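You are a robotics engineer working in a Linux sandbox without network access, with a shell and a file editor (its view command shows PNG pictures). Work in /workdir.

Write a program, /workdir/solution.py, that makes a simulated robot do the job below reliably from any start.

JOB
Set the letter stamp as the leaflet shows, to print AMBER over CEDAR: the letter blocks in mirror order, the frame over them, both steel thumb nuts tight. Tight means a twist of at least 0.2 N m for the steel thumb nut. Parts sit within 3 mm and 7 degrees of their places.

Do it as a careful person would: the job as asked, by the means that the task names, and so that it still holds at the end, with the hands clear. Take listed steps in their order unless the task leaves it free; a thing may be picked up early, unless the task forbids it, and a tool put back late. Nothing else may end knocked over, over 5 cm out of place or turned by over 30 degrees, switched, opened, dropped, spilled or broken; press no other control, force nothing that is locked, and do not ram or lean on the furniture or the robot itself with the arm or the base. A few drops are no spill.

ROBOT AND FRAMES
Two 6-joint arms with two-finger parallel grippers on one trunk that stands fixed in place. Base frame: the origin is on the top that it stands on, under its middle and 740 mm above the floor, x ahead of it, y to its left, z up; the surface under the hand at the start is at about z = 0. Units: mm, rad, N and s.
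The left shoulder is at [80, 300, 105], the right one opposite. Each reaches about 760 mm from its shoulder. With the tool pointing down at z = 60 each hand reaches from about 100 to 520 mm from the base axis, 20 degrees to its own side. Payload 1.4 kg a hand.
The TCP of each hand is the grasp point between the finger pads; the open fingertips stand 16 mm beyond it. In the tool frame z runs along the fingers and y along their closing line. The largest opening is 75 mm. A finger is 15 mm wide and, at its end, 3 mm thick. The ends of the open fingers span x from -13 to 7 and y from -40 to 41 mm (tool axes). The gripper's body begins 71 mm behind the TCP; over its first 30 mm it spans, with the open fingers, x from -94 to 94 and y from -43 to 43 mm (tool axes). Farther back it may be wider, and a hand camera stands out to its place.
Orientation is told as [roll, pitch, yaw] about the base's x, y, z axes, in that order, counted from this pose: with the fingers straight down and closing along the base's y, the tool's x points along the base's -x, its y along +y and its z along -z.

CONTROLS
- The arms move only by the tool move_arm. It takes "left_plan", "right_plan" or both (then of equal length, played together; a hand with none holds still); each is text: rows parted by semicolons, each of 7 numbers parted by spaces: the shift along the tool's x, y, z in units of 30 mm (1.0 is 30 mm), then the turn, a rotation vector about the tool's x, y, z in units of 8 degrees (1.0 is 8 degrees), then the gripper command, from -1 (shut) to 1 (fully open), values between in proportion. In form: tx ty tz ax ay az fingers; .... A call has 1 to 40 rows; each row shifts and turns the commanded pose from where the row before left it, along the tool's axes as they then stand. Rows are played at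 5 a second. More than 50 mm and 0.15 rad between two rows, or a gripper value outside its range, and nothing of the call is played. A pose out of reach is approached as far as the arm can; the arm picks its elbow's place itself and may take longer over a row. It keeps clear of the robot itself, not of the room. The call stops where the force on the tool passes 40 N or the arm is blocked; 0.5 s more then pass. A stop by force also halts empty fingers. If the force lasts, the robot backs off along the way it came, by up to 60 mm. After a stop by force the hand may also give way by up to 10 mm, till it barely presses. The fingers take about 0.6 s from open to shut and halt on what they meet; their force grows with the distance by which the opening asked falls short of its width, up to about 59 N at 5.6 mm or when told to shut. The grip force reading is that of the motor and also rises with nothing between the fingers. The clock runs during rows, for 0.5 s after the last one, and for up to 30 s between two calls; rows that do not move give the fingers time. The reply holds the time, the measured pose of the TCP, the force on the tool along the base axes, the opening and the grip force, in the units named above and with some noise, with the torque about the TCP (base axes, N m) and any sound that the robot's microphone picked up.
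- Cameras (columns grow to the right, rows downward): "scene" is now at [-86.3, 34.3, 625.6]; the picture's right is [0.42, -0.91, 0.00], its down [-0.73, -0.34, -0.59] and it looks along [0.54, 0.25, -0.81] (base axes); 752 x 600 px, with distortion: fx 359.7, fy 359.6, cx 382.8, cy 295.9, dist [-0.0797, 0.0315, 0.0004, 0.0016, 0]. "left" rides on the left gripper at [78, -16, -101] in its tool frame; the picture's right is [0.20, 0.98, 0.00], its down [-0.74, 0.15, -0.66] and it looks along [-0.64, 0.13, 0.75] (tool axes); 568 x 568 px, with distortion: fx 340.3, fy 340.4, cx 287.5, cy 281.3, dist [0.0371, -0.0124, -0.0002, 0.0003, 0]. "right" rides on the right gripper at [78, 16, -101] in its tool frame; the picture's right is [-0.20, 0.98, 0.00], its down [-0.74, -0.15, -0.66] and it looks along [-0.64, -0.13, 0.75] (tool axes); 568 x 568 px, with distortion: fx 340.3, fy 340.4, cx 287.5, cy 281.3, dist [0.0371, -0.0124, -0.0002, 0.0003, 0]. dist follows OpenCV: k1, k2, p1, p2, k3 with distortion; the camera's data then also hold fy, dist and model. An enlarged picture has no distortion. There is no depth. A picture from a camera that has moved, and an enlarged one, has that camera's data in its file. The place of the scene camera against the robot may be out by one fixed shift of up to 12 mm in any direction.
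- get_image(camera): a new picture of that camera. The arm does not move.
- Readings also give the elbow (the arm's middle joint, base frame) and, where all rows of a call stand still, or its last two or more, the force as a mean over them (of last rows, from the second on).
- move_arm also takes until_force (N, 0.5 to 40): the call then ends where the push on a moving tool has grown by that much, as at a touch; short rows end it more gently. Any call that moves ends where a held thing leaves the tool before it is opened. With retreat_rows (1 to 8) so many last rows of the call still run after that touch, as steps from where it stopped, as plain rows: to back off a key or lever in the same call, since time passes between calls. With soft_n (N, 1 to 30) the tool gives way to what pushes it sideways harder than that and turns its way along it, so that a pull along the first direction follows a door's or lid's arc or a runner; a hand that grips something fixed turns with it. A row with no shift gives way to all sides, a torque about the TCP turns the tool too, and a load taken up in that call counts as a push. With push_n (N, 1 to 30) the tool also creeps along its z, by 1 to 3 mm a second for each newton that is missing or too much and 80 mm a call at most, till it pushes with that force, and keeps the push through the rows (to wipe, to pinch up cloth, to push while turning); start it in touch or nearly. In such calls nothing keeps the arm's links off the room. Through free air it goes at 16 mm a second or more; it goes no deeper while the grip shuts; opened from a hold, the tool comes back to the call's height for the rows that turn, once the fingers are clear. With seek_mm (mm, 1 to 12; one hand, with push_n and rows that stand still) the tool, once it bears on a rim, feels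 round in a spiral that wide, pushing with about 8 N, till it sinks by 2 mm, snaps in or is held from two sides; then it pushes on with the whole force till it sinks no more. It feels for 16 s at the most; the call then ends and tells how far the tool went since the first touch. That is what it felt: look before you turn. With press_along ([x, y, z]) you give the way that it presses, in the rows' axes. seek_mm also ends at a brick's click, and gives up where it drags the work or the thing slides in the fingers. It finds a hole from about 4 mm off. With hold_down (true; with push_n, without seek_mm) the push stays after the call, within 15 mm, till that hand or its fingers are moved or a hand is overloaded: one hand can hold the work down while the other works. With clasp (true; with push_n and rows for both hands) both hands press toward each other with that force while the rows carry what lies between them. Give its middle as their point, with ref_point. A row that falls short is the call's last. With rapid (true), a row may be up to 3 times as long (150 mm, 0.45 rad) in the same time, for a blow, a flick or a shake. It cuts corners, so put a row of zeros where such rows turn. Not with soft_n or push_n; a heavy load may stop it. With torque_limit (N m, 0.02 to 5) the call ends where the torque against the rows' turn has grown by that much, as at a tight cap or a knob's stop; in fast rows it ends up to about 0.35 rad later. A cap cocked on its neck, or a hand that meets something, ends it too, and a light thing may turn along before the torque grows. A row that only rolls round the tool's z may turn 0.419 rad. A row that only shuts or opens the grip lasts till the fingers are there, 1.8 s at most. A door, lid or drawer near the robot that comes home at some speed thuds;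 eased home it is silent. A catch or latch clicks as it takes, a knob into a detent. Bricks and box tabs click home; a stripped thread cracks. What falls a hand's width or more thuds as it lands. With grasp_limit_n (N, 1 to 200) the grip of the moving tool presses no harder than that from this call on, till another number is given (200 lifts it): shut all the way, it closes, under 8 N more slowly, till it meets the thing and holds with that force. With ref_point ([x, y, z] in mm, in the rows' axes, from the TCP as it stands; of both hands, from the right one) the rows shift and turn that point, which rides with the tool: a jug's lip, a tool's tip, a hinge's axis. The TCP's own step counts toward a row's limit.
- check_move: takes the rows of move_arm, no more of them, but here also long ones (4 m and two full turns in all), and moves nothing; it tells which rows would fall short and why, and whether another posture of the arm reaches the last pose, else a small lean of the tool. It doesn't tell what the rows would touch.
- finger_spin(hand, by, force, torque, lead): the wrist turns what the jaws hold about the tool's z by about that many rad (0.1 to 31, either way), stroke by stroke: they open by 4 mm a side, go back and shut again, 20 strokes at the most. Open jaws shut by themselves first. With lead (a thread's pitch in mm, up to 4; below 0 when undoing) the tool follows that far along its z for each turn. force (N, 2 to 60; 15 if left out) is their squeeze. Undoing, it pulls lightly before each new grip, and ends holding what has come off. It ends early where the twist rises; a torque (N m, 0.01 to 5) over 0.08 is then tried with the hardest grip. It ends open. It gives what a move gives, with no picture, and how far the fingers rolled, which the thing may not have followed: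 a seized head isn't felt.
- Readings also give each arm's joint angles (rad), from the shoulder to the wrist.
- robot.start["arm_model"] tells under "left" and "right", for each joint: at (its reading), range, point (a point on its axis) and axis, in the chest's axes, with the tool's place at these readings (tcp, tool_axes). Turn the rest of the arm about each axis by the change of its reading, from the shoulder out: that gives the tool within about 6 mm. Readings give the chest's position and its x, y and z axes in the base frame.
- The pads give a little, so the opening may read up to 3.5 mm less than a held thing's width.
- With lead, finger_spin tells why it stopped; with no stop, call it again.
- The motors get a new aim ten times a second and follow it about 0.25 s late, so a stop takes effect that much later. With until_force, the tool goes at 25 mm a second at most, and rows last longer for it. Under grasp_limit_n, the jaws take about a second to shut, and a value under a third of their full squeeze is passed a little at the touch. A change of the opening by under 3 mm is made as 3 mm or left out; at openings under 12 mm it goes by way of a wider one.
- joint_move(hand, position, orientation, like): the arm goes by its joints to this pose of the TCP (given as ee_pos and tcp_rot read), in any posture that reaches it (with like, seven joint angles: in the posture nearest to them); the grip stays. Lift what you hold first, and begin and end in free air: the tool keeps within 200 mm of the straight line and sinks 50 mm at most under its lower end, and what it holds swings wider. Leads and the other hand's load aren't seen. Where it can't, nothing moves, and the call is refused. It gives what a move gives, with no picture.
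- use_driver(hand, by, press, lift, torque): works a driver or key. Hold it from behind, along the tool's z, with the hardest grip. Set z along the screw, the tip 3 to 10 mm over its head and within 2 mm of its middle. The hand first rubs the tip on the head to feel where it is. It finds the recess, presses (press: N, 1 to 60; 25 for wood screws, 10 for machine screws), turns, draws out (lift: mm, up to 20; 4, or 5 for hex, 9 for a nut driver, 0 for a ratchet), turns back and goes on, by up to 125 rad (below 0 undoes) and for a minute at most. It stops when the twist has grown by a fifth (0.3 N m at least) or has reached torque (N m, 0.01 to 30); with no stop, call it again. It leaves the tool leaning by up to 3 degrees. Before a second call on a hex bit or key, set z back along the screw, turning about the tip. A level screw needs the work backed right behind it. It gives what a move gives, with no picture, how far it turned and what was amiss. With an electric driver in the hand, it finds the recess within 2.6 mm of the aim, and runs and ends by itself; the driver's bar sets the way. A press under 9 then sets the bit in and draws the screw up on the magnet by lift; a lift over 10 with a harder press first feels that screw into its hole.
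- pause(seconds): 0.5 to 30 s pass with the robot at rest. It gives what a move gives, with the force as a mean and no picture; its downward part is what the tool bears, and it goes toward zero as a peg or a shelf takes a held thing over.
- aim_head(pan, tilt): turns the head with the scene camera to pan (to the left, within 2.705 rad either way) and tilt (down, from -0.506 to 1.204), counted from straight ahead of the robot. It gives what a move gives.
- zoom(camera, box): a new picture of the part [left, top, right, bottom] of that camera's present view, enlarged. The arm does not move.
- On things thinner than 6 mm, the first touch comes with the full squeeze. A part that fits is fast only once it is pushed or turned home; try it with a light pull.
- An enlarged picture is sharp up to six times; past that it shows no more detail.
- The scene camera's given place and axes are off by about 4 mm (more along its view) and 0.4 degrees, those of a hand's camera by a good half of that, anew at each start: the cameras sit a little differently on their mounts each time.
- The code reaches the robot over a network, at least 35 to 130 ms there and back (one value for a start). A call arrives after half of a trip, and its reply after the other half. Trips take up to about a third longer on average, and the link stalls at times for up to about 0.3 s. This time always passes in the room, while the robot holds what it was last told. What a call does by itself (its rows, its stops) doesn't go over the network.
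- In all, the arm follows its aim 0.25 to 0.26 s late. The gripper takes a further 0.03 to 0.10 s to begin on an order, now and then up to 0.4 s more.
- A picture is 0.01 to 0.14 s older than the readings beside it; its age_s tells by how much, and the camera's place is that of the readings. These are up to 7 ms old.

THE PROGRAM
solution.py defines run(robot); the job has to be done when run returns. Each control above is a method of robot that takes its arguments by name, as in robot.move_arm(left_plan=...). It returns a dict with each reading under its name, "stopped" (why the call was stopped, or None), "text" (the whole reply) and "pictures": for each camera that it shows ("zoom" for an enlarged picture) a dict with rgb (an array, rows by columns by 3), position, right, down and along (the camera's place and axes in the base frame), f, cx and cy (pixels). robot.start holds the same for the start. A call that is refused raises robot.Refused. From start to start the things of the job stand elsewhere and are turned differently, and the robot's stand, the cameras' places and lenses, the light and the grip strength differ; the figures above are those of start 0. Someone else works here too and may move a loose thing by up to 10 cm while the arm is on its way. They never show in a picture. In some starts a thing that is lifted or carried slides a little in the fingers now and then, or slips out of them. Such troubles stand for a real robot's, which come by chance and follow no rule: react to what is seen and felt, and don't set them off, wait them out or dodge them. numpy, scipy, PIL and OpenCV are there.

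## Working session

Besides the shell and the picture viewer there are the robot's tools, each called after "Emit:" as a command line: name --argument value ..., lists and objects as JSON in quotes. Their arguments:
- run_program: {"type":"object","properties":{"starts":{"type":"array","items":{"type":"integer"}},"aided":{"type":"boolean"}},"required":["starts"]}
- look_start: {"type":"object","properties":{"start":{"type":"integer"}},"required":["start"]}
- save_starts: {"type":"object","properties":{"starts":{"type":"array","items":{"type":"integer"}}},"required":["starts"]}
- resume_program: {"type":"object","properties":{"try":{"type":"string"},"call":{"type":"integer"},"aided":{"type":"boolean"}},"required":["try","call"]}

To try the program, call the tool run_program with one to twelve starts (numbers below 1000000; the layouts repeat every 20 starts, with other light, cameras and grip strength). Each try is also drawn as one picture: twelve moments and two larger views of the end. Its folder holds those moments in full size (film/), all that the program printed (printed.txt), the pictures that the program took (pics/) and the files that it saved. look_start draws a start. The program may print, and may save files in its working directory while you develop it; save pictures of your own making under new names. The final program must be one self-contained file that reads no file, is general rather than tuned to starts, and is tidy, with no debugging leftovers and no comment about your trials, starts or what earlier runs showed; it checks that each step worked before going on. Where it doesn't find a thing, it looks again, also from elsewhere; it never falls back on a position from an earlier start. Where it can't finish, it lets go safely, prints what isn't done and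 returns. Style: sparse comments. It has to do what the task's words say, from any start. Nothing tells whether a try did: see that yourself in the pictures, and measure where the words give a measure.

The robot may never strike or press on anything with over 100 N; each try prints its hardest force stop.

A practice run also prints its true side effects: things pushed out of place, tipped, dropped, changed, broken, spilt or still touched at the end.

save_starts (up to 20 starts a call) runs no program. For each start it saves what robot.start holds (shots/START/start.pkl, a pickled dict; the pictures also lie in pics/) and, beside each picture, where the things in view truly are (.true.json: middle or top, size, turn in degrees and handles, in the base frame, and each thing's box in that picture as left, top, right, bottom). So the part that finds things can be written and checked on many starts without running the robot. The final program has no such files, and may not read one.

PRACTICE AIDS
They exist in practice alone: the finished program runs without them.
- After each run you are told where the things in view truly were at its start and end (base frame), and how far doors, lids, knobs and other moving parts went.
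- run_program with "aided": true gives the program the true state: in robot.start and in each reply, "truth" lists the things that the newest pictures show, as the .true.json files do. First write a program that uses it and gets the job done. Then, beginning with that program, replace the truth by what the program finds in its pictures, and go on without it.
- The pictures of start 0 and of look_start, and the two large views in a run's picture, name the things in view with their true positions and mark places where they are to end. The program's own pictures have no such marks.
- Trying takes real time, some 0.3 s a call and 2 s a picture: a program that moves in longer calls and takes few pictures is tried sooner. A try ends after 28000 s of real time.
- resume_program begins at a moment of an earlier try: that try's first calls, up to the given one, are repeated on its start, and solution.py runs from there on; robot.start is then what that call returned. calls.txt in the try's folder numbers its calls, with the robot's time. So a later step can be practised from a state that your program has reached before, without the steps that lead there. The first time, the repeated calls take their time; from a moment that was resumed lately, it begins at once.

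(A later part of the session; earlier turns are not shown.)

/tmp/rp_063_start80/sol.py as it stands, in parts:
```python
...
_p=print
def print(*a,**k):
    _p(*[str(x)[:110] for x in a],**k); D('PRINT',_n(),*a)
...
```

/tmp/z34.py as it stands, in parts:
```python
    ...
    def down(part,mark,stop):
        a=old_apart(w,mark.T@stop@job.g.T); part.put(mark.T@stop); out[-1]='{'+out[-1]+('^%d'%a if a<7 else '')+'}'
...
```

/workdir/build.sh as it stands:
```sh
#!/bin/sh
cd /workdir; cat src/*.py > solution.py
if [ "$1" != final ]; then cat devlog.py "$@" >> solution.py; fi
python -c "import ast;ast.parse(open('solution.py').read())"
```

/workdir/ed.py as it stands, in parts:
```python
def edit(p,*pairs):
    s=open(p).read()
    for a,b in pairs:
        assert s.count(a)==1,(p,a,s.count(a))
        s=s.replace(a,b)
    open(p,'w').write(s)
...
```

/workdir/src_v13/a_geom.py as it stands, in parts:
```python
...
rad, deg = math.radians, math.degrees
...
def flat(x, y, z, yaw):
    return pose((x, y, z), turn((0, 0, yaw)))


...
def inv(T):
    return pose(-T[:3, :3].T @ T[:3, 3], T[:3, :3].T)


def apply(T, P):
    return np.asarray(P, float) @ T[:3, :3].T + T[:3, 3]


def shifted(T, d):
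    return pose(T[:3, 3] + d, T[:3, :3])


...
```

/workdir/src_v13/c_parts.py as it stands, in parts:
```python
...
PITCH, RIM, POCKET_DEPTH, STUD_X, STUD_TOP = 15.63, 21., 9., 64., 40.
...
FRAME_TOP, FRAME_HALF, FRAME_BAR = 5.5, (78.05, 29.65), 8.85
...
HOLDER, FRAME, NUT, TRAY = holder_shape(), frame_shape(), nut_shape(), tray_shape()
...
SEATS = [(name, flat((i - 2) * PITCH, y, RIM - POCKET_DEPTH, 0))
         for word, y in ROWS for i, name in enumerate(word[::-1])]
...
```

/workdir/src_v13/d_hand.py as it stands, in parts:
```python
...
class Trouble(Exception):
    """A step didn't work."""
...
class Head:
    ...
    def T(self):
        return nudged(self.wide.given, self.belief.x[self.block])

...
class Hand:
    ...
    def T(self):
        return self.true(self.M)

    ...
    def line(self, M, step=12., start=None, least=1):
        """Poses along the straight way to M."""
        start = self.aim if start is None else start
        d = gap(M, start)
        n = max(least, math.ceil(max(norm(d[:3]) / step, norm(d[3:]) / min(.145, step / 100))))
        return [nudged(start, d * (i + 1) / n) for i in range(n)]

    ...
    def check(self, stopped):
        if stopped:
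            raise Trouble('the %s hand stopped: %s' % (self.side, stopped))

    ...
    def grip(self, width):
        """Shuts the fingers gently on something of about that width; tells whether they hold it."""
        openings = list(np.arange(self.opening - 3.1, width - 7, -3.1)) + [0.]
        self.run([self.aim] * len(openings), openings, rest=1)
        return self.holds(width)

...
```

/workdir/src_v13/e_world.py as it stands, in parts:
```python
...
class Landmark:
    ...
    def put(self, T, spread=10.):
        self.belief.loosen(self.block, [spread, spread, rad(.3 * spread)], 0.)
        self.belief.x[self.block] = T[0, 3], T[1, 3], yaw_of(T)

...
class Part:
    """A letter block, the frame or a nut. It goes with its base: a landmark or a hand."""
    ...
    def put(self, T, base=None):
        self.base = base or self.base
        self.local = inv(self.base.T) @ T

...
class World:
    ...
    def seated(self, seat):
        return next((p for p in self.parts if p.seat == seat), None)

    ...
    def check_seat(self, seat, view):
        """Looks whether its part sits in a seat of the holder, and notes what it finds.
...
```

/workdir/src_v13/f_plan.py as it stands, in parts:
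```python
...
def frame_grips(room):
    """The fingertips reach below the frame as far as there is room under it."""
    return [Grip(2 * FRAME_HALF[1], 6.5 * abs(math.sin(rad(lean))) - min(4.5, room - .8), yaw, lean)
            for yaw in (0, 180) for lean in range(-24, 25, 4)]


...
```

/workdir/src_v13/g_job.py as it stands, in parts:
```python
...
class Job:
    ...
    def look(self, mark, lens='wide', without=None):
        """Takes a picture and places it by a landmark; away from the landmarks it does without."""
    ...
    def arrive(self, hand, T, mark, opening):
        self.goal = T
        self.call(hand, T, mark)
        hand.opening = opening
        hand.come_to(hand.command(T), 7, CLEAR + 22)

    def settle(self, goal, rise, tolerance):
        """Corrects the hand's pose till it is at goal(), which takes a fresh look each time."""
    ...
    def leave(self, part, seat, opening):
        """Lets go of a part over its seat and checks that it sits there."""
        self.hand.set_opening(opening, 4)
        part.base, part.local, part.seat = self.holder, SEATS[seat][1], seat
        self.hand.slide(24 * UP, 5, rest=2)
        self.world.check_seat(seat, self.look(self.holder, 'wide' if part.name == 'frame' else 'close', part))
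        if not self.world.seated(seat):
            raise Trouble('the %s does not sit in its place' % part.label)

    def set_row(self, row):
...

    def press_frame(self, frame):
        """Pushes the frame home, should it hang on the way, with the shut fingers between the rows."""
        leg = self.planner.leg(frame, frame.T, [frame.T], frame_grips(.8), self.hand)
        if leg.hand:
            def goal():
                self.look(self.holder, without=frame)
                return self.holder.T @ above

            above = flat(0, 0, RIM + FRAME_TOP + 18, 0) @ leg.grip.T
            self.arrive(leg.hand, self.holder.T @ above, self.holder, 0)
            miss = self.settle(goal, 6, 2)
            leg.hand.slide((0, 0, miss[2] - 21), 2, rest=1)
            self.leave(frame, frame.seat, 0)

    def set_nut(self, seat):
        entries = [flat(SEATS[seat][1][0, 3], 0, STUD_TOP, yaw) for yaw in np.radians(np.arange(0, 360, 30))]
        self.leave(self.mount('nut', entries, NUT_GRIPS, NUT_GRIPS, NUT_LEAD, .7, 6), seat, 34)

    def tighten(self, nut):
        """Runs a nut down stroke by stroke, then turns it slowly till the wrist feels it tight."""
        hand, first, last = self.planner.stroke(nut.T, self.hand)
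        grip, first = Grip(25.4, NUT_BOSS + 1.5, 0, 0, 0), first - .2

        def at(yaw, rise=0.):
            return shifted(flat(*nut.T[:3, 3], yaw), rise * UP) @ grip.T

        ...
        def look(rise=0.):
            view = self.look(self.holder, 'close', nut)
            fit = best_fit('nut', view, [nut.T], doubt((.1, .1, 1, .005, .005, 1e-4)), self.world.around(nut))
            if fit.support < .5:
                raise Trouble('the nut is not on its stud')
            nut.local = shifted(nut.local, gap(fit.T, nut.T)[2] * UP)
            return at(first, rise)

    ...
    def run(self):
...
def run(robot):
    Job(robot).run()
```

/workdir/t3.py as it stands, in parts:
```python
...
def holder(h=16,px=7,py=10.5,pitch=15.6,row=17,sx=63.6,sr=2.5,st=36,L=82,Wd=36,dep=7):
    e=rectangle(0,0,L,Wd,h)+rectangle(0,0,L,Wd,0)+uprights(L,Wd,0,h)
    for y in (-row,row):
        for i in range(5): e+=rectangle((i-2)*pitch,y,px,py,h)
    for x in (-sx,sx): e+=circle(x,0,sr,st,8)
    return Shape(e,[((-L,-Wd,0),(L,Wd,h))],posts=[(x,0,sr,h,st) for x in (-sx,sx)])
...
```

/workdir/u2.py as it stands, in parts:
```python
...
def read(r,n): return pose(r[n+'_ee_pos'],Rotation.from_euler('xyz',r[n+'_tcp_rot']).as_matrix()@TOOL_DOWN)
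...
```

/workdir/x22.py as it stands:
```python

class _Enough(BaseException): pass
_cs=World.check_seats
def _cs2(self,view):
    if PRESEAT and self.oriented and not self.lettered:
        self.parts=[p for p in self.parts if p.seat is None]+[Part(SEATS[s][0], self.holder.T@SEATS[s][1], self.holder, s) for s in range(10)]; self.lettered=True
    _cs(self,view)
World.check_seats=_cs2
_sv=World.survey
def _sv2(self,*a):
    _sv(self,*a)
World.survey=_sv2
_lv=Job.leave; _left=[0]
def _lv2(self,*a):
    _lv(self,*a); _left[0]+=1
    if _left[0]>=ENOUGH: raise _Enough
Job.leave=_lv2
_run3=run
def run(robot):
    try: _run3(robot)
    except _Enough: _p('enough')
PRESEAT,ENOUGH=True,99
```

Emit:
resume_program --try "067_start119" --call 307 --aided true

```text
start 119: the program ran to its end; ended at 781 s after 47 calls; force stops 0; side effects: none; picture: runs/071_start119/film.png
truly, at the start (base frame, mm): brass letter holder middle [92.0, 133.0, 21.0], turned 31.0 degrees; letter a middle [327.0, 158.0, 19.0], turned -92.0 degrees; letter a middle [325.0, 116.0, 19.0], turned -92.0 degrees; letter b middle [324.0, 74.0, 19.0], turned -92.0 degrees; letter c middle [322.0, 32.0, 19.0], turned -92.0 degrees; letter d middle [320.0, -10.0, 19.0], turned -92.0 degrees; letter e middle [319.0, -52.0, 19.0], turned -92.0 degrees; letter e middle [317.0, -94.0, 19.0], turned -92.0 degrees; letter m middle [280.0, 76.0, 19.0], turned -92.0 degrees; letter r middle [276.0, -8.0, 19.0], turned -92.0 degrees; letter r middle [275.0, -50.0, 19.0], turned -92.0 degrees; locking frame middle [382.0, 90.0, 21.0], turned -92.0 degrees; steel thumb nut middle [378.0, -28.0, 14.0], turned 88.0 degrees; steel thumb nut middle [376.0, -86.0, 14.0], turned 88.0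 degrees; end cup middle [373.0, -260.0, 11.0], turned -90.0 degrees; mould pipe middle [383.0, -175.0, 50.0], turned -90.0 degrees
truly, at the end (base frame, mm): brass letter holder middle [92.0, 133.0, 21.0], turned 31.0 degrees; letter a middle [110.0, 163.0, 25.0], turned 31.0 degrees; letter a middle [87.0, 110.0, 25.0], turned 30.0 degrees; letter b middle [83.0, 148.0, 25.0], turned 30.0 degrees; letter c middle [128.0, 134.0, 25.0], turned 31.0 degrees; letter d middle [100.0, 118.0, 25.0], turned 31.0 degrees; letter e middle [114.0, 126.0, 25.0], turned 31.0 degrees; letter e middle [70.0, 139.0, 25.0], turned 31.0 degrees; letter m middle [96.0, 155.0, 25.0], turned 31.0 degrees; letter r middle [56.0, 132.0, 25.0], turned 31.0 degrees; letter r middle [73.0, 102.0, 25.0], turned 31.0 degrees; locking frame middle [92.0, 133.0, 24.0], turned 31.0 degrees; steel thumb nut middle [378.0, -28.0, 14.0], turned 88.0 degrees; steel thumb nut middle [376.0, -86.0, 14.0], turned 88.0 degrees; end cup middle [283.0, -260.0, 11.0], turned -90.0 degrees; end cup middle [193.0, -260.0, 11.0], turned -90.0 degrees
0 at [ 80.5 123.5  52.9] F [0.2, -0.6, 1.4] [([25.0, 31.0], 28.0)] [([92.0, 133.0], 31.0)]
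touch at [ 80.3 123.2  50.2] F [-0.5, -2.6, 11.2] [([24.0, 32.0], 28.0)] [([92.0, 133.0], 31.0)]
y+3 at [ 79.6 123.6  50. ] F [-1.1, -2.3, 14.1] [([25.0, 32.0], 28.0)] [([92.0, 133.0], 31.0)]
y-6 at [ 81.  122.9  49.9] F [-3.1, 0.8, 12.8] [([22.0, 34.0], 28.0)] [([92.0, 133.0], 31.0)]
y+3 at [ 80.9 123.   49.9] F [-3.4, -1.4, 13.4] [([22.0, 34.0], 28.0)] [([92.0, 133.0], 31.0)]
x+3 at [ 81.4 123.4  50.1] F [-4.4, -1.4, 15.0] [([22.0, 34.0], 28.0)] [([92.0, 133.0], 31.0)]
x-6 at [ 78.  122.8  47.1] F [1.0, 1.3, -1.6] [([21.0, 27.0], 24.0)] [([92.0, 133.0], 31.0)]
x+3 at [ 79.5 123.4  47. ] F [-0.6, -1.3, 0.2] [([21.0, 27.0], 24.0)] [([92.0, 133.0], 31.0)]
y+5 at [ 77.2 126.   47.3] F [0.7, -3.2, -0.2] [([21.0, 27.0], 24.0)] [([92.0, 133.0], 31.0)]
y-10 at [ 81.7 120.7  47.2] F [-0.8, 2.3, -0.3] [([21.0, 27.0], 24.0)] [([92.0, 133.0], 31.0)]
y+5 at [ 79.7 121.2  47.4] F [0.1, -1.1, -0.1] [([21.0, 27.0], 24.0)] [([92.0, 133.0], 31.0)]
x+5 at [ 83.3 123.8  47.8] F [-1.4, -1.2, -0.5] [([21.0, 27.0], 24.0)] [([92.0, 133.0], 31.0)]
x-10 at [ 75.1 122.   47. ] F [0.7, 1.1, -0.4] [([21.0, 27.0], 24.0)] [([92.0, 133.0], 31.0)]
x+5 at [ 79.  123.1  47.1] F [-1.3, -0.8, -0.4] [([21.0, 27.0], 24.0)] [([92.0, 133.0], 31.0)]
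end at [ 78.4 122.1  86.5] F [-0.6, 0.1, -1.6] [([21.0, 27.0], 24.0)] [([92.0, 133.0], 31.0)]
calls 48 pics 17
enough
```

```bash
cd /workdir && cat > /tmp/st.py <<'EOF'
import glob,re,numpy as np
rows=[]
for r in sorted(glob.glob('runs/0[4-7]*_start*')):
    try: t=open(r+'/dev.txt').read()
    except OSError: continue
    if 'Done:' not in t: continue
    t=t[t.rfind('TIGHT'):]
    v={}
    for m in re.finditer(r'seat (1[012]) \w+ True \[([^\]]*)\]',t): v[int(m[1])]=np.array(m[2].split(),float)
    if len(v)==3: rows.append((r[5:],v[10][2],v[10][2]+abs(v[10][3:5]).max()*1.36,v[11][2],v[12][2]))
A=np.array([r[1:] for r in rows]); print(len(A)); print(np.percentile(A,[0,5,50,95,100],axis=0).round(2))
for r in rows:
    if max(r[2:])>1.8: print(r[0],np.round(r[1:],2))
EOF
./py /tmp/st.py; grep -n "class Part" -A32 src/e_world.py; grep -n "def leg" -A32 src/f_plan.py; grep -n "def stroke" -A22 src/f_plan.py
```

```text
59
[[-2.19 -1.73 -0.33 -0.07]
 [-0.73 -0.63  0.17  0.24]
 [ 0.18  0.66  0.66  0.82]
 [ 1.77  2.29  1.36  2.56]
 [ 2.06  2.73  2.22  3.16]]
040_start47 [1.81 2.08 0.62 1.4 ]
047_start51 [1.31 1.98 0.66 0.58]
047_start52 [1.69 2.6  0.22 0.71]
047_start53 [1.18 1.91 0.87 0.87]
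047_start56 [1.74 2.26 2.22 2.49]
048_start59 [-0.06  0.09  1.97  2.1 ]
048_start73 [1.35 1.91 0.73 0.54]
051_start63 [0.97 1.95 1.12 0.69]
051_start65 [-0.22  0.11  0.92  3.16]
051_start66 [0.9  2.02 0.7  0.32]
051_start69 [1.18 1.98 0.8  0.89]
051_start71 [1.77 2.19 1.18 0.96]
051_start74 [1.53 2.56 0.75 1.24]
051_start76 [1.38 1.99 0.92 0.66]
063_start77 [0.15 0.31 0.36 2.  ]
063_start79 [1.11 1.97 1.19 3.03]
063_start82 [1.53 2.09 0.2  1.15]
063_start85 [-0.64 -0.46  0.63  2.53]
064_start103 [1.11 1.86 0.17 0.33]
064_start92 [1.1  1.85 0.28 0.85]
064_start93 [1.38 1.92 0.81 0.68]
064_start96 [1.82 2.19 1.07 0.52]
070_start119 [2.06 2.73 0.31 2.82]
39:class Part:
40-    """A letter block, the frame or a nut. It goes with its base: a landmark or a hand."""
41-
42-    def __init__(self, name, T, base, seat=None, eye=None):
43-        self.name, self.shape, self.seat = name, SHAPES[name], seat
44-        self.label = label(name)
45-        self.base, self.local = base, inv(base.T) @ T
46-        self.home, self.gripped, self.eye = None, None, eye
47-
48-    @property
49-    def T(self):
50-        return self.base.T @ self.local
51-
52-    def put(self, T, base=None):
53-        self.base = base or self.base
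54-        self.local = inv(self.base.T) @ T
55-
56-    def square(self):
57-        """The pads have centred the part between them and turned it to their faces."""
58-        R = self.local[:3, :3]
59-        if kind(self.name) == 'nut':
60-            face = np.cross(R[:, 2], np.cross((0, 1, 0), R[:, 2]))
61-        else:
62-            face = R[:, np.argmax(abs(R[1]))]
63-        self.local = pose(self.local[:3, 3] * (1, 0, 1), turn(np.cross(face, (0, np.sign(face[1]), 0))) @ R)
64-
65-    def slid(self):
66-        d = gap(self.local, self.gripped)
67-        return norm(d[:3]) + 10 * norm(d[3:])
68-
69-
70-def best_fit(name, view, starts, covariance, others, prior=None):
71-    """The best fit of one part by itself, from some poses."""
94:    def leg(self, part, start, goals, grips, busy, limit=math.inf):
95-        best, others = Leg(limit), self.world.around(part)
96-        for hand, grip in itertools.product(self.world.hands, sorted(grips, key=lambda g: g.cost)):
97-            cost = grip.cost + 3. * (busy not in (None, hand))
98-            cost += self.strain(hand, start @ grip.T) if cost < best.cost else 0
99-            cost += self.crowding(start @ grip.T, grip, others) if cost < best.cost else 0
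100-            for goal in goals:
101-                total = cost + .3 * norm(gap(goal, start)[3:])
102-                total += self.strain(hand, goal @ grip.T) if total < best.cost else 0
103-                if total < best.cost:
104-                    best = Leg(total, hand, grip, goal)
105-        return best
106-
107-    def route(self, part, goals, grips, any_grips, busy):
108-        """The next leg towards one of the goals; it may be to a stop where the part is gripped anew."""
109-        best = self.leg(part, part.T, goals, grips, busy)
110-        for angle in (-90, 90, -120, 120, -60, 60, -150, 150) if best.cost > 10 and part.name in LETTERS else ():
111-            stop = part.T @ flat(0, 0, 0, rad(angle))
112-            first = self.leg(part, part.T, [stop], any_grips, busy, best.cost - 9)
113-            if first.hand:
114-                second = self.leg(part, stop, goals, grips, first.hand, best.cost - 9 - first.cost)
115-                if second.hand:
116-                    best = Leg(first.cost + 9 + second.cost, first.hand, first.grip, stop, False)
117-        return best
118-
119-    def free_places(self, part, obstacles):
120-        """Level places with nothing near, best first, and what speaks against each."""
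121-        world, places = self.world, []
122-        for x, y in itertools.product(range(130, 500, 30), range(-300, 301, 30)):
123-            p = np.array([x, y, world.ground((x, y, 0))])
124-            ring = p + [(r * math.cos(a), r * math.sin(a), 4) for r in (0, 14, 28) for a in np.arange(12) * math.pi / 6]
125-            if (p[2] < RIM and obstacles.distance(ring) > 3 and world.before_leaflet(p) > 50
126-                    and world.off_clutter(p[None]) > 45):
168:    def stroke(self, nut, busy):
169-        """The hand that can turn a nut best, and the yaws between which it can."""
170-        for limit in (4, 8, 16):
171-            ways = []
172-            for hand in self.world.hands:
173-                run = []
174-                for yaw in hand.polar(nut)[0] + np.radians(np.arange(-105, 106, 5)):
175-                    easy = self.strain(hand, flat(*nut[:3, 3], yaw) @ NUT_GRIPS[0].T, 14) < limit
176-                    run = run + [yaw] if easy else []
177-                    if run and yaw - run[0] > .9:
178-                        ways.append((min(yaw - run[0], 3.) + .5 * (hand is busy), hand, yaw, max(run[0], yaw - 3.3)))
179-            if ways:
180-                return max(ways, key=lambda way: way[0])[1:]
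181-        raise Trouble('no hand has room to turn the nut')
```

```bash
cd /workdir && cat > /tmp/e2.py <<'EOF'
from ed import edit
s=open('src/g_job.py').read()
a=s.index("    def press_frame(self, frame):"); b=s.index("    def set_nut(self, seat):")
s=s[:a]+'''    def press_frame(self, frame):
        """The frame can hang part way down. The shut fingers rub it home between the rows, ever lower."""
        leg = self.planner.leg(frame, frame.T, [frame.T], frame_grips(.8), self.hand)
        if not leg.hand:
            return
        hand, above = leg.hand, flat(0, 0, RIM + FRAME_TOP + 18, 0) @ leg.grip.T
        cross = ((0, 0), (1, 0), (-1, 0), (0, 0), (0, .8), (0, -.8), (0, 0))

        def goal():
            self.look(self.holder, without=self.world.seated(10))
            return self.holder.T @ above

        self.arrive(hand, self.holder.T @ above, self.holder, 0)
        for reach in (4.5, 5.5, 6.5):
            miss, poses = self.settle(goal, 6, 2), [hand.aim]
            for depth, (x, y) in itertools.product((15, 17.5, 20), cross):
                d = self.holder.T[:3, :3] @ (reach * x, reach * y, miss[2] - depth)
                poses += hand.line(shifted(hand.aim, d), 2.2, poses[-1])
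            hand.check(hand.run(poses))
            fit = self.leave(self.world.seated(10), 10, 0)
            if apply(inv(self.holder.T @ SEATS[10][1]) @ fit.T, FRAME.edges)[..., 2].max() < FRAME_TOP + 2.2:
                return
        raise Trouble('the frame does not go all the way down')

'''+s[b:]
open('src/g_job.py','w').write(s)
edit('src/g_job.py',
('''        """Lets go of a part over its seat and checks that it sits there."""''','''        """Lets go of a part over its seat and checks that it sits there; gives the fit."""'''),
("""        self.world.check_seat(seat, self.look(self.holder, 'wide' if part.name == 'frame' else 'close', part))
        if not self.world.seated(seat):
            raise Trouble('the %s does not sit in its place' % part.label)
""","""        fit = self.world.check_seat(seat, self.look(self.holder, 'wide' if part.name == 'frame' else 'close', part))
        if not self.world.seated(seat):
            raise Trouble('the %s does not sit in its place' % part.label)
        return fit
"""))
EOF
PYTHONPATH=. ./py /tmp/e2.py && cat > y11.py <<'EOF'

def _fr(hand,tag):
    t=[t for t in hand.reply.get('truth',[]) if 'frame' in t['name']]
    h=[t for t in hand.reply.get('truth',[]) if 'holder' in t['name']]
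    _p(tag,[x['foot_top_z'] for x in t],[(x['centre'][:2],x['yaw']) for x in h])
_lv5=Job.leave
def _lv6(self,*a):
    r=_lv5(self,*a); _fr(self.hand,'left %.2f'%(apply(inv(self.holder.T @ SEATS[10][1]) @ r.T, FRAME.edges)[..., 2].max()-FRAME_TOP)); return r
Job.leave=_lv6
_ts=Job.take_stock
def _ts2(self,a):
    _ts(self,a)
    if not self.world.lettered: _ts(self,a)
    r=self.robot.get_image(camera='scene'); _p('before',[x['foot_top_z'] for x in r['truth'] if 'frame' in x['name']])
    if self.world.seated(10): self.press_frame(self.world.seated(10)); raise _Enough
Job.take_stock=_ts2
EOF
sed -i 's/    _lv(self,\*a); _left\[0\]+=1/    r=_lv(self,*a); _left[0]+=1/; s/^    if _left\[0\]>=ENOUGH: raise _Enough/&\n    return r/' x22.py; sed -n 12,20p x22.py; ./build.sh x22.py y11.py; for r in runs/064_start92 runs/064_start96 runs/063_start82 runs/0[45]*_start71 runs/047_start52 runs/047_start56 runs/05*_start67; do echo $r $(grep '^SET [0-9]* frame' $r/dev.txt); done
```

```text
World.survey=_sv2
_lv=Job.leave; _left=[0]
def _lv2(self,*a):
    r=_lv(self,*a); _left[0]+=1
    if _left[0]>=ENOUGH: raise _Enough
    return r
Job.leave=_lv2
_run3=run
def run(robot):
runs/064_start92 SET 296 frame SET 302 frame
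runs/064_start96 SET 286 frame SET 294 frame
runs/063_start82 SET 417 frame SET 426 frame
runs/051_start71 SET 313 frame SET 321 frame SET 352 frame
runs/047_start52 SET 473 frame SET 481 frame SET 504 frame
runs/047_start56 SET 305 frame SET 313 frame
runs/051_start67 SET 331 frame SET 340 frame
```

Emit:
resume_program --try "067_start119" --call 307 --aided true

```text
start 119: the program ran to its end; ended at 778 s after 39 calls; force stops 0; side effects: none; picture: runs/072_start119/film.png
truly, at the start (base frame, mm): brass letter holder middle [92.0, 133.0, 21.0], turned 31.0 degrees; letter a middle [327.0, 158.0, 19.0], turned -92.0 degrees; letter a middle [325.0, 116.0, 19.0], turned -92.0 degrees; letter b middle [324.0, 74.0, 19.0], turned -92.0 degrees; letter c middle [322.0, 32.0, 19.0], turned -92.0 degrees; letter d middle [320.0, -10.0, 19.0], turned -92.0 degrees; letter e middle [319.0, -52.0, 19.0], turned -92.0 degrees; letter e middle [317.0, -94.0, 19.0], turned -92.0 degrees; letter m middle [280.0, 76.0, 19.0], turned -92.0 degrees; letter r middle [276.0, -8.0, 19.0], turned -92.0 degrees; letter r middle [275.0, -50.0, 19.0], turned -92.0 degrees; locking frame middle [382.0, 90.0, 21.0], turned -92.0 degrees; steel thumb nut middle [378.0, -28.0, 14.0], turned 88.0 degrees; steel thumb nut middle [376.0, -86.0, 14.0], turned 88.0 degrees; end cup middle [373.0, -260.0, 11.0], turned -90.0 degrees; mould pipe middle [383.0, -175.0, 50.0], turned -90.0 degrees
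truly, at the end (base frame, mm): brass letter holder middle [92.0, 133.0, 21.0], turned 31.0 degrees; letter a middle [110.0, 163.0, 25.0], turned 31.0 degrees; letter a middle [87.0, 110.0, 25.0], turned 30.0 degrees; letter b middle [83.0, 148.0, 25.0], turned 30.0 degrees; letter c middle [128.0, 134.0, 25.0], turned 31.0 degrees; letter d middle [100.0, 118.0, 25.0], turned 31.0 degrees; letter e middle [114.0, 126.0, 25.0], turned 31.0 degrees; letter e middle [70.0, 139.0, 25.0], turned 31.0 degrees; letter m middle [96.0, 155.0, 25.0], turned 31.0 degrees; letter r middle [56.0, 131.0, 25.0], turned 31.0 degrees; letter r middle [73.0, 102.0, 25.0], turned 31.0 degrees; locking frame middle [92.0, 133.0, 24.0], turned 31.0 degrees; steel thumb nut middle [378.0, -28.0, 14.0], turned 88.0 degrees; steel thumb nut middle [376.0, -86.0, 14.0], turned 88.0 degrees; end cup middle [283.0, -260.0, 11.0], turned -90.0 degrees; end cup middle [193.0, -260.0, 11.0], turned -90.0 degrees
before [[25.0, 31.0]]
left -0.05 [[21.0, 27.0]] [([92.0, 133.0], 31.0)]
calls 40 pics 19
enough
```

Emit:
resume_program --try "063_start82" --call 417 --aided true

```text
start 82: the program ran to its end; ended at 902 s after 52 calls; force stops 0; side effects: none; picture: runs/073_start82/film.png
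truly, at the start (base frame, mm): brass letter holder middle [262.0, 91.0, 21.0], turned 94.0 degrees; letter a middle [406.0, 76.0, 19.0], turned -90.0 degrees; letter a middle [406.0, 34.0, 19.0], turned -90.0 degrees; letter b middle [406.0, -8.0, 19.0], turned -90.0 degrees; letter c middle [406.0, -50.0, 19.0], turned -90.0 degrees; letter d middle [406.0, -92.0, 19.0], turned -90.0 degrees; letter e middle [406.0, -134.0, 19.0], turned -90.0 degrees; letter e middle [406.0, -176.0, 19.0], turned -90.0 degrees; letter m middle [362.0, -8.0, 19.0], turned -90.0 degrees; letter r middle [362.0, -92.0, 19.0], turned -90.0 degrees; letter r middle [362.0, -134.0, 19.0], turned -90.0 degrees; locking frame middle [464.0, 10.0, 21.0], turned -90.0 degrees; steel thumb nut middle [464.0, -108.0, 14.0], turned 90.0 degrees; steel thumb nut middle [464.0, -166.0, 14.0], turned 90.0 degrees; mould pipe middle [433.0, -325.0, 50.0], turned -90.0 degrees; mould pipe middle [343.0, -325.0, 50.0], turned -90.0 degrees
truly, at the end (base frame, mm): brass letter holder middle [262.0, 91.0, 21.0], turned 94.0 degrees; letter a middle [280.0, 77.0, 25.0], turned 94.0 degrees; letter a middle [243.0, 120.0, 25.0], turned 94.0 degrees; letter b middle [245.0, 90.0, 25.0], turned 94.0 degrees; letter c middle [277.0, 123.0, 25.0], turned 94.0 degrees; letter d middle [278.0, 92.0, 25.0], turned 94.0 degrees; letter e middle [278.0, 108.0, 25.0], turned 94.0 degrees; letter e middle [246.0, 74.0, 25.0], turned 94.0 degrees; letter m middle [243.0, 105.0, 25.0], turned 94.0 degrees; letter r middle [281.0, 61.0, 25.0], turned 94.0 degrees; letter r middle [247.0, 58.0, 25.0], turned 94.0 degrees; locking frame middle [262.0, 91.0, 26.0], turned -86.0 degrees; steel thumb nut middle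 [464.0, -108.0, 14.0], turned 90.0 degrees; steel thumb nut middle [464.0, -166.0, 14.0], turned 90.0 degrees; mould pipe middle [253.0, -325.0, 50.0], turned -90.0 degrees; mould pipe middle [343.0, -325.0, 50.0], turned -90.0 degrees
Looking again: the holder is not in sight
Looking again: the holder is not in sight
Looking again: the holder is not in sight
Looking again: the holder is not in sight
Looking again: the holder is not in sight
Looking again: the holder is not in sight
Looking again: the holder is not in sight
Looking again: the holder is not in sight
Not done: the letter R is not in its place; the letter E is not in its place; the letter B is not in its place; the lett
calls 53 pics 34
```

Emit:
resume_program --try "051_start71" --call 313 --aided true

```text
start 71: the program ran to its end; ended at 665 s after 53 calls; force stops 0; side effects: none; picture: runs/074_start71/film.png
truly, at the start (base frame, mm): brass letter holder middle [246.0, 77.0, 21.0], turned -78.0 degrees; letter a middle [393.0, 52.0, 19.0], turned -88.0 degrees; letter a middle [395.0, 10.0, 19.0], turned -88.0 degrees; letter b middle [396.0, -32.0, 19.0], turned -88.0 degrees; letter c middle [397.0, -74.0, 19.0], turned -88.0 degrees; letter d middle [399.0, -116.0, 19.0], turned -88.0 degrees; letter e middle [400.0, -158.0, 19.0], turned -88.0 degrees; letter e middle [402.0, -200.0, 19.0], turned -88.0 degrees; letter m middle [352.0, -34.0, 19.0], turned -88.0 degrees; letter r middle [355.0, -118.0, 19.0], turned -88.0 degrees; letter r middle [356.0, -160.0, 19.0], turned -88.0 degrees; locking frame middle [454.0, -13.0, 21.0], turned -88.0 degrees; steel thumb nut middle [457.0, -131.0, 14.0], turned 92.0 degrees; steel thumb nut middle [459.0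, -188.0, 14.0], turned 92.0 degrees; long divider middle [398.0, 290.0, 29.0], turned -90.0 degrees; mould pipe middle [433.0, -325.0, 50.0], turned -90.0 degrees
truly, at the end (base frame, mm): brass letter holder middle [246.0, 77.0, 21.0], turned -78.0 degrees; letter a middle [226.0, 89.0, 25.0], turned -78.0 degrees; letter a middle [269.0, 51.0, 25.0], turned -78.0 degrees; letter b middle [263.0, 81.0, 25.0], turned -78.0 degrees; letter c middle [236.0, 43.0, 25.0], turned -78.0 degrees; letter d middle [229.0, 74.0, 25.0], turned -78.0 degrees; letter e middle [259.0, 96.0, 25.0], turned -78.0 degrees; letter e middle [233.0, 58.0, 25.0], turned -79.0 degrees; letter m middle [266.0, 65.0, 25.0], turned -78.0 degrees; letter r middle [256.0, 111.0, 25.0], turned -77.0 degrees; letter r middle [222.0, 104.0, 25.0], turned -78.0 degrees; locking frame middle [246.0, 78.0, 28.0], turned -78.0 degrees; steel thumb nut middle [457.0, -131.0, 14.0], turned 92.0 degrees; steel thumb nut middle [459.0, -188.0, 14.0], turned 92.0 degrees; mould pipe middle [253.0, -325.0, 50.0], turned -90.0 degrees; cross divider middle [262.0, 290.0, 29.0], turned -90.0 degrees
Looking again: the holder is not in sight
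Looking again: the holder is not in sight
Looking again: the holder is not in sight
Looking again: the holder is not in sight
Looking again: the holder is not in sight
Looking again: the holder is not in sight
Looking again: the holder is not in sight
Looking again: the holder is not in sight
Not done: the letter R is not in its place; the letter E is not in its place; the letter B is not in its place; the lett
calls 54 pics 34
```

Emit:
resume_program --try "047_start52" --call 473 --aided true

```text
start 52: the program ran to its end; ended at 1104 s after 58 calls; force stops 0; side effects: none; picture: runs/075_start52/film.png
truly, at the start (base frame, mm): brass letter holder middle [230.0, -42.0, 21.0], turned -58.0 degrees; letter a middle [412.0, 191.0, 19.0], turned -91.0 degrees; letter a middle [411.0, 149.0, 19.0], turned -91.0 degrees; letter b middle [411.0, 107.0, 19.0], turned -91.0 degrees; letter c middle [410.0, 65.0, 19.0], turned -91.0 degrees; letter d middle [409.0, 23.0, 19.0], turned -91.0 degrees; letter e middle [408.0, -19.0, 19.0], turned -91.0 degrees; letter e middle [408.0, -61.0, 19.0], turned -91.0 degrees; letter m middle [367.0, 108.0, 19.0], turned -91.0 degrees; letter r middle [365.0, 24.0, 19.0], turned -91.0 degrees; letter r middle [364.0, -18.0, 19.0], turned -91.0 degrees; locking frame middle [469.0, 124.0, 21.0], turned -91.0 degrees; steel thumb nut middle [467.0, 6.0, 14.0], turned 89.0 degrees; steel thumb nut middle [466.0, -52.0, 14.0], turned 89.0 degrees; mould pipe middle [433.0, -225.0, 50.0], turned -90.0 degrees; mould pipe middle [343.0, -225.0, 50.0], turned -90.0 degrees
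truly, at the end (base frame, mm): brass letter holder middle [230.0, -42.0, 21.0], turned -58.0 degrees; letter a middle [261.0, -60.0, 25.0], turned -59.0 degrees; letter a middle [207.0, -38.0, 25.0], turned -59.0 degrees; letter b middle [244.0, -34.0, 25.0], turned -59.0 degrees; letter c middle [232.0, -78.0, 25.0], turned -58.0 degrees; letter d middle [215.0, -51.0, 25.0], turned -58.0 degrees; letter e middle [236.0, -20.0, 25.0], turned -58.0 degrees; letter e middle [223.0, -64.0, 25.0], turned -59.0 degrees; letter m middle [252.0, -46.0, 25.0], turned -58.0 degrees; letter r middle [199.0, -24.0, 25.0], turned -58.0 degrees; letter r middle [228.0, -7.0, 25.0], turned -58.0 degrees; locking frame middle [230.0, -43.0, 24.0], turned -58.0 degrees; steel thumb nut middle [467.0, 6.0, 14.0], turned 89.0 degrees; steel thumb nut middle [466.0, -52.0, 14.0], turned 89.0 degrees; letter t middle [364.0, -60.0, 19.0], turned -91.0 degrees; end cup middle [243.0, -310.0, 11.0], turned -90.0 degrees
Looking again: the holder is not in sight
before [[25.0, 32.0]]
Looking again: the frame was not gripped
before [[25.0, 31.0]]
left 1.83 [[21.0, 27.0]] [([230.0, -42.0], -58.0)]
calls 59 pics 30
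enough
```

Emit:
resume_program --try "051_start67" --call 331 --aided true

```text
start 67: the program ran to its end; ended at 1135 s after 83 calls; force stops 0; side effects: none; picture: runs/076_start67/film.png
truly, at the start (base frame, mm): brass letter holder middle [200.0, 49.0, 21.0], turned 5.0 degrees; letter a middle [386.0, 133.0, 19.0], turned -86.0 degrees; letter a middle [389.0, 91.0, 19.0], turned -86.0 degrees; letter b middle [392.0, 49.0, 19.0], turned -86.0 degrees; letter c middle [395.0, 7.0, 19.0], turned -86.0 degrees; letter d middle [398.0, -34.0, 19.0], turned -86.0 degrees; letter e middle [400.0, -76.0, 19.0], turned -86.0 degrees; letter e middle [403.0, -118.0, 19.0], turned -86.0 degrees; letter m middle [348.0, 46.0, 19.0], turned -86.0 degrees; letter r middle [354.0, -38.0, 19.0], turned -86.0 degrees; letter r middle [357.0, -79.0, 19.0], turned -86.0 degrees; locking frame middle [448.0, 71.0, 21.0], turned -86.0 degrees; steel thumb nut middle [456.0, -46.0, 14.0], turned 94.0 degrees; steel thumb nut middle [461.0, -104.0, 14.0], turned 94.0 degrees; mould pipe middle [433.0, -225.0, 50.0], turned -90.0 degrees; mould pipe middle [343.0, -225.0, 50.0], turned -90.0 degrees
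truly, at the end (base frame, mm): brass letter holder middle [200.0, 49.0, 21.0], turned 5.0 degrees; letter a middle [186.0, 30.0, 25.0], turned 5.0 degrees; letter a middle [230.0, 68.0, 25.0], turned 5.0 degrees; letter b middle [199.0, 66.0, 25.0], turned 5.0 degrees; letter c middle [233.0, 35.0, 25.0], turned 5.0 degrees; letter d middle [202.0, 32.0, 25.0], turned 5.0 degrees; letter e middle [183.0, 64.0, 25.0], turned 5.0 degrees; letter e middle [218.0, 33.0, 25.0], turned 5.0 degrees; letter m middle [215.0, 67.0, 25.0], turned 5.0 degrees; letter r middle [168.0, 63.0, 25.0], turned 5.0 degrees; letter r middle [171.0, 29.0, 25.0], turned 5.0 degrees; locking frame middle [200.0, 49.0, 24.0], turned -175.0 degrees; steel thumb nut middle [456.0, -46.0, 14.0], turned 94.0 degrees; steel thumb nut middle [461.0, -104.0, 14.0], turned 94.0 degrees; end cup middle [243.0, -310.0, 11.0], turned -90.0 degrees; letter p middle [351.0, 4.0, 19.0], turned -86.0 degrees
before [[21.0, 31.0]]
left 1.21 [[21.0, 27.0]] [([200.0, 49.0], 5.0)]
calls 84 pics 51
enough
```

Emit:
resume_program --try "047_start56" --call 305 --aided true

```text
start 56: the program ran to its end; ended at 634 s after 52 calls; force stops 0; side effects: none; picture: runs/077_start56/film.png
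truly, at the start (base frame, mm): brass letter holder middle [255.0, 16.0, 21.0], turned -94.0 degrees; letter a middle [413.0, 141.0, 19.0], turned -91.0 degrees; letter a middle [413.0, 99.0, 19.0], turned -91.0 degrees; letter b middle [412.0, 57.0, 19.0], turned -91.0 degrees; letter c middle [411.0, 15.0, 19.0], turned -91.0 degrees; letter d middle [411.0, -27.0, 19.0], turned -91.0 degrees; letter e middle [410.0, -69.0, 19.0], turned -91.0 degrees; letter e middle [409.0, -111.0, 19.0], turned -91.0 degrees; letter m middle [368.0, 58.0, 19.0], turned -91.0 degrees; letter r middle [367.0, -26.0, 19.0], turned -91.0 degrees; letter r middle [366.0, -68.0, 19.0], turned -91.0 degrees; locking frame middle [470.0, 74.0, 21.0], turned -91.0 degrees; steel thumb nut middle [468.0, -44.0, 14.0], turned 89.0 degrees; steel thumb nut middle [467.0, -102.0, 14.0], turned 89.0 degrees; mould pipe middle [433.0, -225.0, 50.0], turned -90.0 degrees; mould pipe middle [343.0, -225.0, 50.0], turned -90.0 degrees
truly, at the end (base frame, mm): brass letter holder middle [255.0, 16.0, 21.0], turned -94.0 degrees; letter a middle [269.0, -16.0, 25.0], turned -94.0 degrees; letter a middle [239.0, 33.0, 25.0], turned -93.0 degrees; letter b middle [272.0, 15.0, 25.0], turned -94.0 degrees; letter c middle [235.0, -13.0, 25.0], turned -94.0 degrees; letter d middle [237.0, 18.0, 25.0], turned -94.0 degrees; letter e middle [273.0, 31.0, 25.0], turned -94.0 degrees; letter e middle [237.0, 3.0, 25.0], turned -94.0 degrees; letter m middle [270.0, 0.0, 25.0], turned -94.0 degrees; letter r middle [274.0, 46.0, 25.0], turned -94.0 degrees; letter r middle [240.0, 49.0, 25.0], turned -94.0 degrees; locking frame middle [255.0, 16.0, 26.0], turned -94.0 degrees; steel thumb nut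 middle [468.0, -44.0, 14.0], turned 89.0 degrees; steel thumb nut middle [467.0, -102.0, 14.0], turned 89.0 degrees; cross divider middle [262.0, 390.0, 29.0], turned -90.0 degrees; cross divider middle [228.0, 390.0, 29.0], turned -90.0 degrees
Looking again: the holder is not in sight
Looking again: the holder is not in sight
Looking again: the holder is not in sight
Looking again: the holder is not in sight
Looking again: the holder is not in sight
Looking again: the holder is not in sight
Looking again: the holder is not in sight
Looking again: the holder is not in sight
Not done: the letter R is not in its place; the letter E is not in its place; the letter B is not in its place; the lett
calls 53 pics 34
```

```bash
cd /workdir && sed -n 1,38p src/e_world.py; grep -n "def locate" -B32 -A42 src/e_world.py | sed -n 1,80p
```

```text
# ---------------------------------------------------------------- the things on the table

class Landmark:
    """The tray or the holder: it lies flat, and the parts on it tell the cameras where they are."""

    def __init__(self, belief, name, shape, half, colour, pitch):
        self.belief, self.name, self.shape, self.half = belief, name, shape, half
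        self.colour, self.pitch = colour, pitch
        self.block, self.known = belief.add([0, 0, 0]), False

    @property
    def T(self):
        x, y, yaw = self.belief.x[self.block]
        return flat(x, y, 0, yaw)

    def put(self, T, spread=10.):
        self.belief.loosen(self.block, [spread, spread, rad(.3 * spread)], 0.)
        self.belief.x[self.block] = T[0, 3], T[1, 3], yaw_of(T)

    def corners(self, height, margin=0.):
        x, y = np.add(self.half, margin)
        return apply(self.T, box_corners((-x, -y, 0), (x, y, height)))

    def outside(self, point):
        """How far a point lies beyond its outline."""
        return max(abs(apply(inv(self.T), point)[:2]) - self.half)


def label(name):
    return 'letter ' + name if name in LETTERS else name


def kind(name):
    return 'letter' if name in LETTERS else name.split()[-1]


452-            starts = [pose(T[:3, 3], part.T[:3, :3]) for T in starts]
453-            fit = best_fit(name, view, starts, doubt((2, 2, .5, .005, .005, .03)), self.around(part), part.T)
454-            found = (name, fit.T if fit.support > .6 else part.T) if fit.support > .4 else None
455-        else:
456-            for place in letter_guesses(view, top, 6, 2.)[:1] if name in LETTERS else ():
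457-                guesses = place + guesses + [(name, pose(place[0][1][:3, 3], part.T[:3, :3]))]
458-            if name == 'nut':
459-                guesses += [(name, T) for T in outline_guesses(NUT, view, top, 8, (0,), 1)]
460-            found = self.identify(guesses, view, part) or self.identify([(name, part.T)], view, part)
461-        if not found or found[0] != name:
462-            raise Trouble('the %s is not where it was' % part.label)
463-        part.put(found[1])
464-
465-    def patch(self, view, mark):
466-        """The likeliest pose of a landmark, by its colour alone."""
467-        cell, half, level = 4., mark.half, mark.shape.top / 2
468-        X, Y = np.meshgrid(np.arange(-40, 680, cell), np.arange(-520, 520, cell))
469-        uv = view.project(np.stack([X, Y, X * 0 + level], -1))
470-        seen = np.where(view.shows(uv), view.sample(view.colour(mark.colour), uv), -1).astype(np.float32)
471-        reach = np.arange(-(half[0] + 50) // cell, (half[0] + 50) // cell + 1) * cell
472-        A, B = np.meshgrid(reach, reach)
473-        best, anchor = (-1., None), (int(np.argmin(abs(reach))),) * 2
474-        for yaw in np.radians(np.arange(-180, 0, 3)):
475-            out = np.maximum(abs(A * math.cos(yaw) + B * math.sin(yaw)) - half[0],
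476-                             abs(B * math.cos(yaw) - A * math.sin(yaw)) - half[1])
477-            inside, edge, outside = out < 0, (out < 0) & (out > -14), (out > 4) & (out < 18)
478-            kernel = inside / inside.sum() + edge / edge.sum() - outside / outside.sum()
479-            score = cv2.filter2D(seen, -1, kernel, anchor=anchor, borderType=cv2.BORDER_REPLICATE)
480-            i = np.unravel_index(score.argmax(), score.shape)
481-            best = max(best, (score[i], flat(X[i], Y[i], 0, yaw)), key=lambda b: b[0])
482-        return best[1]
483-
484:    def locate(self, mark, wide):
485-        """Finds a landmark with the scene camera, near where it was or else anywhere; gives an enlarged picture."""
486-        before, anywhere = mark.T, self.patch(wide, mark)
487-        if mark.known and abs(gap(anywhere, before)[5]) > math.pi / 2:
488-            anywhere = anywhere @ flat(0, 0, 0, math.pi)
489-        guesses = ((before, 5), (anywhere, 10), (before, 35)) if mark.known else ((anywhere, 10), (anywhere, 30))
490-        for T, spread in guesses:
491-            mark.put(T, spread)
492-            view = self.head.zoom(mark.corners(30), 2.5 * spread)
493-            if self.sight(self.head, view, mark):
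494-                self.oriented &= mark is self.tray or norm(gap(mark.T, before)[:2]) < 5
495-                mark.known = True
496-                return view
497-        mark.put(before)
498-        raise Trouble('the %s is not in sight' % mark.name)
499-
500-    def orient(self, view):
501-        """Turns the holder's axes so that its red strip is in front, if the picture shows a long side well."""
502-        T = self.holder.T
503-        eye = apply(inv(T), view.T[:3, 3])
504-        side = math.copysign(1, eye[1])
505-        P = np.array([(x, side * 36.1, z) for x in np.linspace(-25, 25, 11) for z in (11.5, 13, 14.5)])
506-        P = P[HOLDER.visible(P, view, T, Shape.joined([(p.shape, p.T) for p in self.parts + [self.tray]]))]
507-        facing = (abs(eye[1]) - 36) / norm(eye)
508-        if len(P) > 12 and facing > .1:
509-            uv = view.project(apply(T, P))
510-            red, brass = ((view.sample(view.colour(name), uv) > 0).mean() for name in ('red', 'brass'))
511-            self.oriented = red > .5 or (brass > .8 and facing > .25)
512-            if self.oriented and (side > 0) == (red > .5):
513-                self.belief.x[self.holder.block.start + 2] += math.pi
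514-
515-    def check_seats(self, view):
516-        """Once all the letters have been seen in their pockets, the frame may hide them."""
517-        for seat in range(10 * self.lettered, len(SEATS)):
518-            self.check_seat(seat, view)
519-        self.lettered = all(map(self.seated, range(10)))
520-
521-    def tiles(self):
522-        """Places to look at: the tray and the holder first, then the table round them."""
523-        first = list(apply(self.tray.T, [(-80, 0, 20), (80, 0, 20)])) + [apply(self.holder.T, (0, 0, 20))]
524-        rest = [np.array([x, y, 20.]) for x in range(130, 600, 150) for y in range(-375, 400, 150)]
525-        return first + sorted(rest, key=lambda p: min(self.tray.outside(p), self.holder.outside(p)))
526-
```

```bash
cd /workdir && cat > y12.py <<'EOF'

_init=Job.__init__
def _init2(self,robot):
    _init(self,robot); w=self.world
    self.seed=True
Job.__init__=_init2
_loc=World.locate
def _loc2(self,mark,wide):
    if mark is self.holder and not mark.known:
        t=[t for t in self.head.robot.get_image(camera='scene')['truth'] if 'holder' in t['name']][0]
        mark.put(flat(*t['centre'][:2],0,rad(t['yaw'])),8); mark.known=True
        self.parts=[Part(SEATS[s][0], mark.T@SEATS[s][1], mark, s) for s in range(11)]; self.lettered=True
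    r=_loc(self,mark,wide); self.oriented=True; return r
World.locate=_loc2
EOF
./build.sh x22.py y11.py y12.py
```

```text
(no output)
```

Emit:
resume_program --try "047_start56" --call 305 --aided true

```text
start 56: the program ran to its end; ended at 644 s after 22 calls; force stops 0; side effects: none; picture: runs/078_start56/film.png
truly, at the start (base frame, mm): brass letter holder middle [255.0, 16.0, 21.0], turned -94.0 degrees; letter a middle [413.0, 141.0, 19.0], turned -91.0 degrees; letter a middle [413.0, 99.0, 19.0], turned -91.0 degrees; letter b middle [412.0, 57.0, 19.0], turned -91.0 degrees; letter c middle [411.0, 15.0, 19.0], turned -91.0 degrees; letter d middle [411.0, -27.0, 19.0], turned -91.0 degrees; letter e middle [410.0, -69.0, 19.0], turned -91.0 degrees; letter e middle [409.0, -111.0, 19.0], turned -91.0 degrees; letter m middle [368.0, 58.0, 19.0], turned -91.0 degrees; letter r middle [367.0, -26.0, 19.0], turned -91.0 degrees; letter r middle [366.0, -68.0, 19.0], turned -91.0 degrees; locking frame middle [470.0, 74.0, 21.0], turned -91.0 degrees; steel thumb nut middle [468.0, -44.0, 14.0], turned 89.0 degrees; steel thumb nut middle [467.0, -102.0, 14.0], turned 89.0 degrees; mould pipe middle [433.0, -225.0, 50.0], turned -90.0 degrees; mould pipe middle [343.0, -225.0, 50.0], turned -90.0 degrees
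truly, at the end (base frame, mm): brass letter holder middle [255.0, 16.0, 21.0], turned -94.0 degrees; letter a middle [269.0, -16.0, 25.0], turned -94.0 degrees; letter a middle [239.0, 33.0, 25.0], turned -93.0 degrees; letter b middle [272.0, 15.0, 25.0], turned -94.0 degrees; letter c middle [235.0, -13.0, 25.0], turned -94.0 degrees; letter d middle [237.0, 18.0, 25.0], turned -94.0 degrees; letter e middle [272.0, 31.0, 25.0], turned -94.0 degrees; letter e middle [237.0, 2.0, 25.0], turned -94.0 degrees; letter m middle [270.0, 0.0, 25.0], turned -94.0 degrees; letter r middle [274.0, 46.0, 25.0], turned -94.0 degrees; letter r middle [240.0, 49.0, 25.0], turned -94.0 degrees; locking frame middle [255.0, 17.0, 24.0], turned -94.0 degrees; steel thumb nut middle [468.0, -44.0, 14.0], turned 89.0 degrees; steel thumb nut middle [467.0, -102.0, 14.0], turned 89.0 degrees; letter p middle [367.0, 16.0, 19.0], turned -91.0 degrees; letter l middle [369.0, 100.0, 19.0], turned -91.0 degrees
before [[21.0, 31.0]]
left 1.34 [[21.0, 27.0]] [([255.0, 16.0], -94.0)]
calls 23 pics 12
enough
```

Emit:
resume_program --try "051_start71" --call 313 --aided true

```text
start 71: the program ran to its end; ended at 889 s after 99 calls; force stops 0; side effects: none; picture: runs/079_start71/film.png
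truly, at the start (base frame, mm): brass letter holder middle [246.0, 77.0, 21.0], turned -78.0 degrees; letter a middle [393.0, 52.0, 19.0], turned -88.0 degrees; letter a middle [395.0, 10.0, 19.0], turned -88.0 degrees; letter b middle [396.0, -32.0, 19.0], turned -88.0 degrees; letter c middle [397.0, -74.0, 19.0], turned -88.0 degrees; letter d middle [399.0, -116.0, 19.0], turned -88.0 degrees; letter e middle [400.0, -158.0, 19.0], turned -88.0 degrees; letter e middle [402.0, -200.0, 19.0], turned -88.0 degrees; letter m middle [352.0, -34.0, 19.0], turned -88.0 degrees; letter r middle [355.0, -118.0, 19.0], turned -88.0 degrees; letter r middle [356.0, -160.0, 19.0], turned -88.0 degrees; locking frame middle [454.0, -13.0, 21.0], turned -88.0 degrees; steel thumb nut middle [457.0, -131.0, 14.0], turned 92.0 degrees; steel thumb nut middle [459.0, -188.0, 14.0], turned 92.0 degrees; long divider middle [398.0, 290.0, 29.0], turned -90.0 degrees; mould pipe middle [433.0, -325.0, 50.0], turned -90.0 degrees
truly, at the end (base frame, mm): brass letter holder middle [246.0, 77.0, 21.0], turned -78.0 degrees; letter a middle [226.0, 89.0, 25.0], turned -78.0 degrees; letter a middle [269.0, 51.0, 25.0], turned -78.0 degrees; letter b middle [263.0, 81.0, 25.0], turned -78.0 degrees; letter c middle [236.0, 43.0, 25.0], turned -78.0 degrees; letter d middle [229.0, 74.0, 25.0], turned -78.0 degrees; letter e middle [259.0, 96.0, 25.0], turned -78.0 degrees; letter e middle [233.0, 59.0, 25.0], turned -78.0 degrees; letter m middle [266.0, 65.0, 25.0], turned -78.0 degrees; letter r middle [256.0, 111.0, 25.0], turned -77.0 degrees; letter r middle [223.0, 104.0, 25.0], turned -78.0 degrees; locking frame middle [246.0, 78.0, 24.0], turned -77.0 degrees; steel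 thumb nut middle [457.0, -131.0, 14.0], turned 92.0 degrees; steel thumb nut middle [459.0, -188.0, 14.0], turned 92.0 degrees; letter k middle [349.0, 50.0, 19.0], turned -88.0 degrees; mould pipe middle [253.0, -325.0, 50.0], turned -90.0 degrees
before [[25.0, 31.0]]
left 4.87 [[22.0, 34.0]] [([246.0, 77.0], -78.0)]
left 4.85 [[23.0, 33.0]] [([246.0, 77.0], -78.0)]
left 4.70 [[23.0, 33.0]] [([246.0, 77.0], -78.0)]
Looking again: the frame does not go all the way down
before [[23.0, 33.0]]
left 6.20 [[23.0, 33.0]] [([246.0, 77.0], -78.0)]
left 5.64 [[24.0, 32.0]] [([246.0, 77.0], -78.0)]
left 5.64 [[23.0, 33.0]] [([246.0, 77.0], -78.0)]
Looking again: the frame does not go all the way down
before [[23.0, 33.0]]
left 0.58 [[21.0, 27.0]] [([246.0, 77.0], -78.0)]
calls 100 pics 42
enough
```

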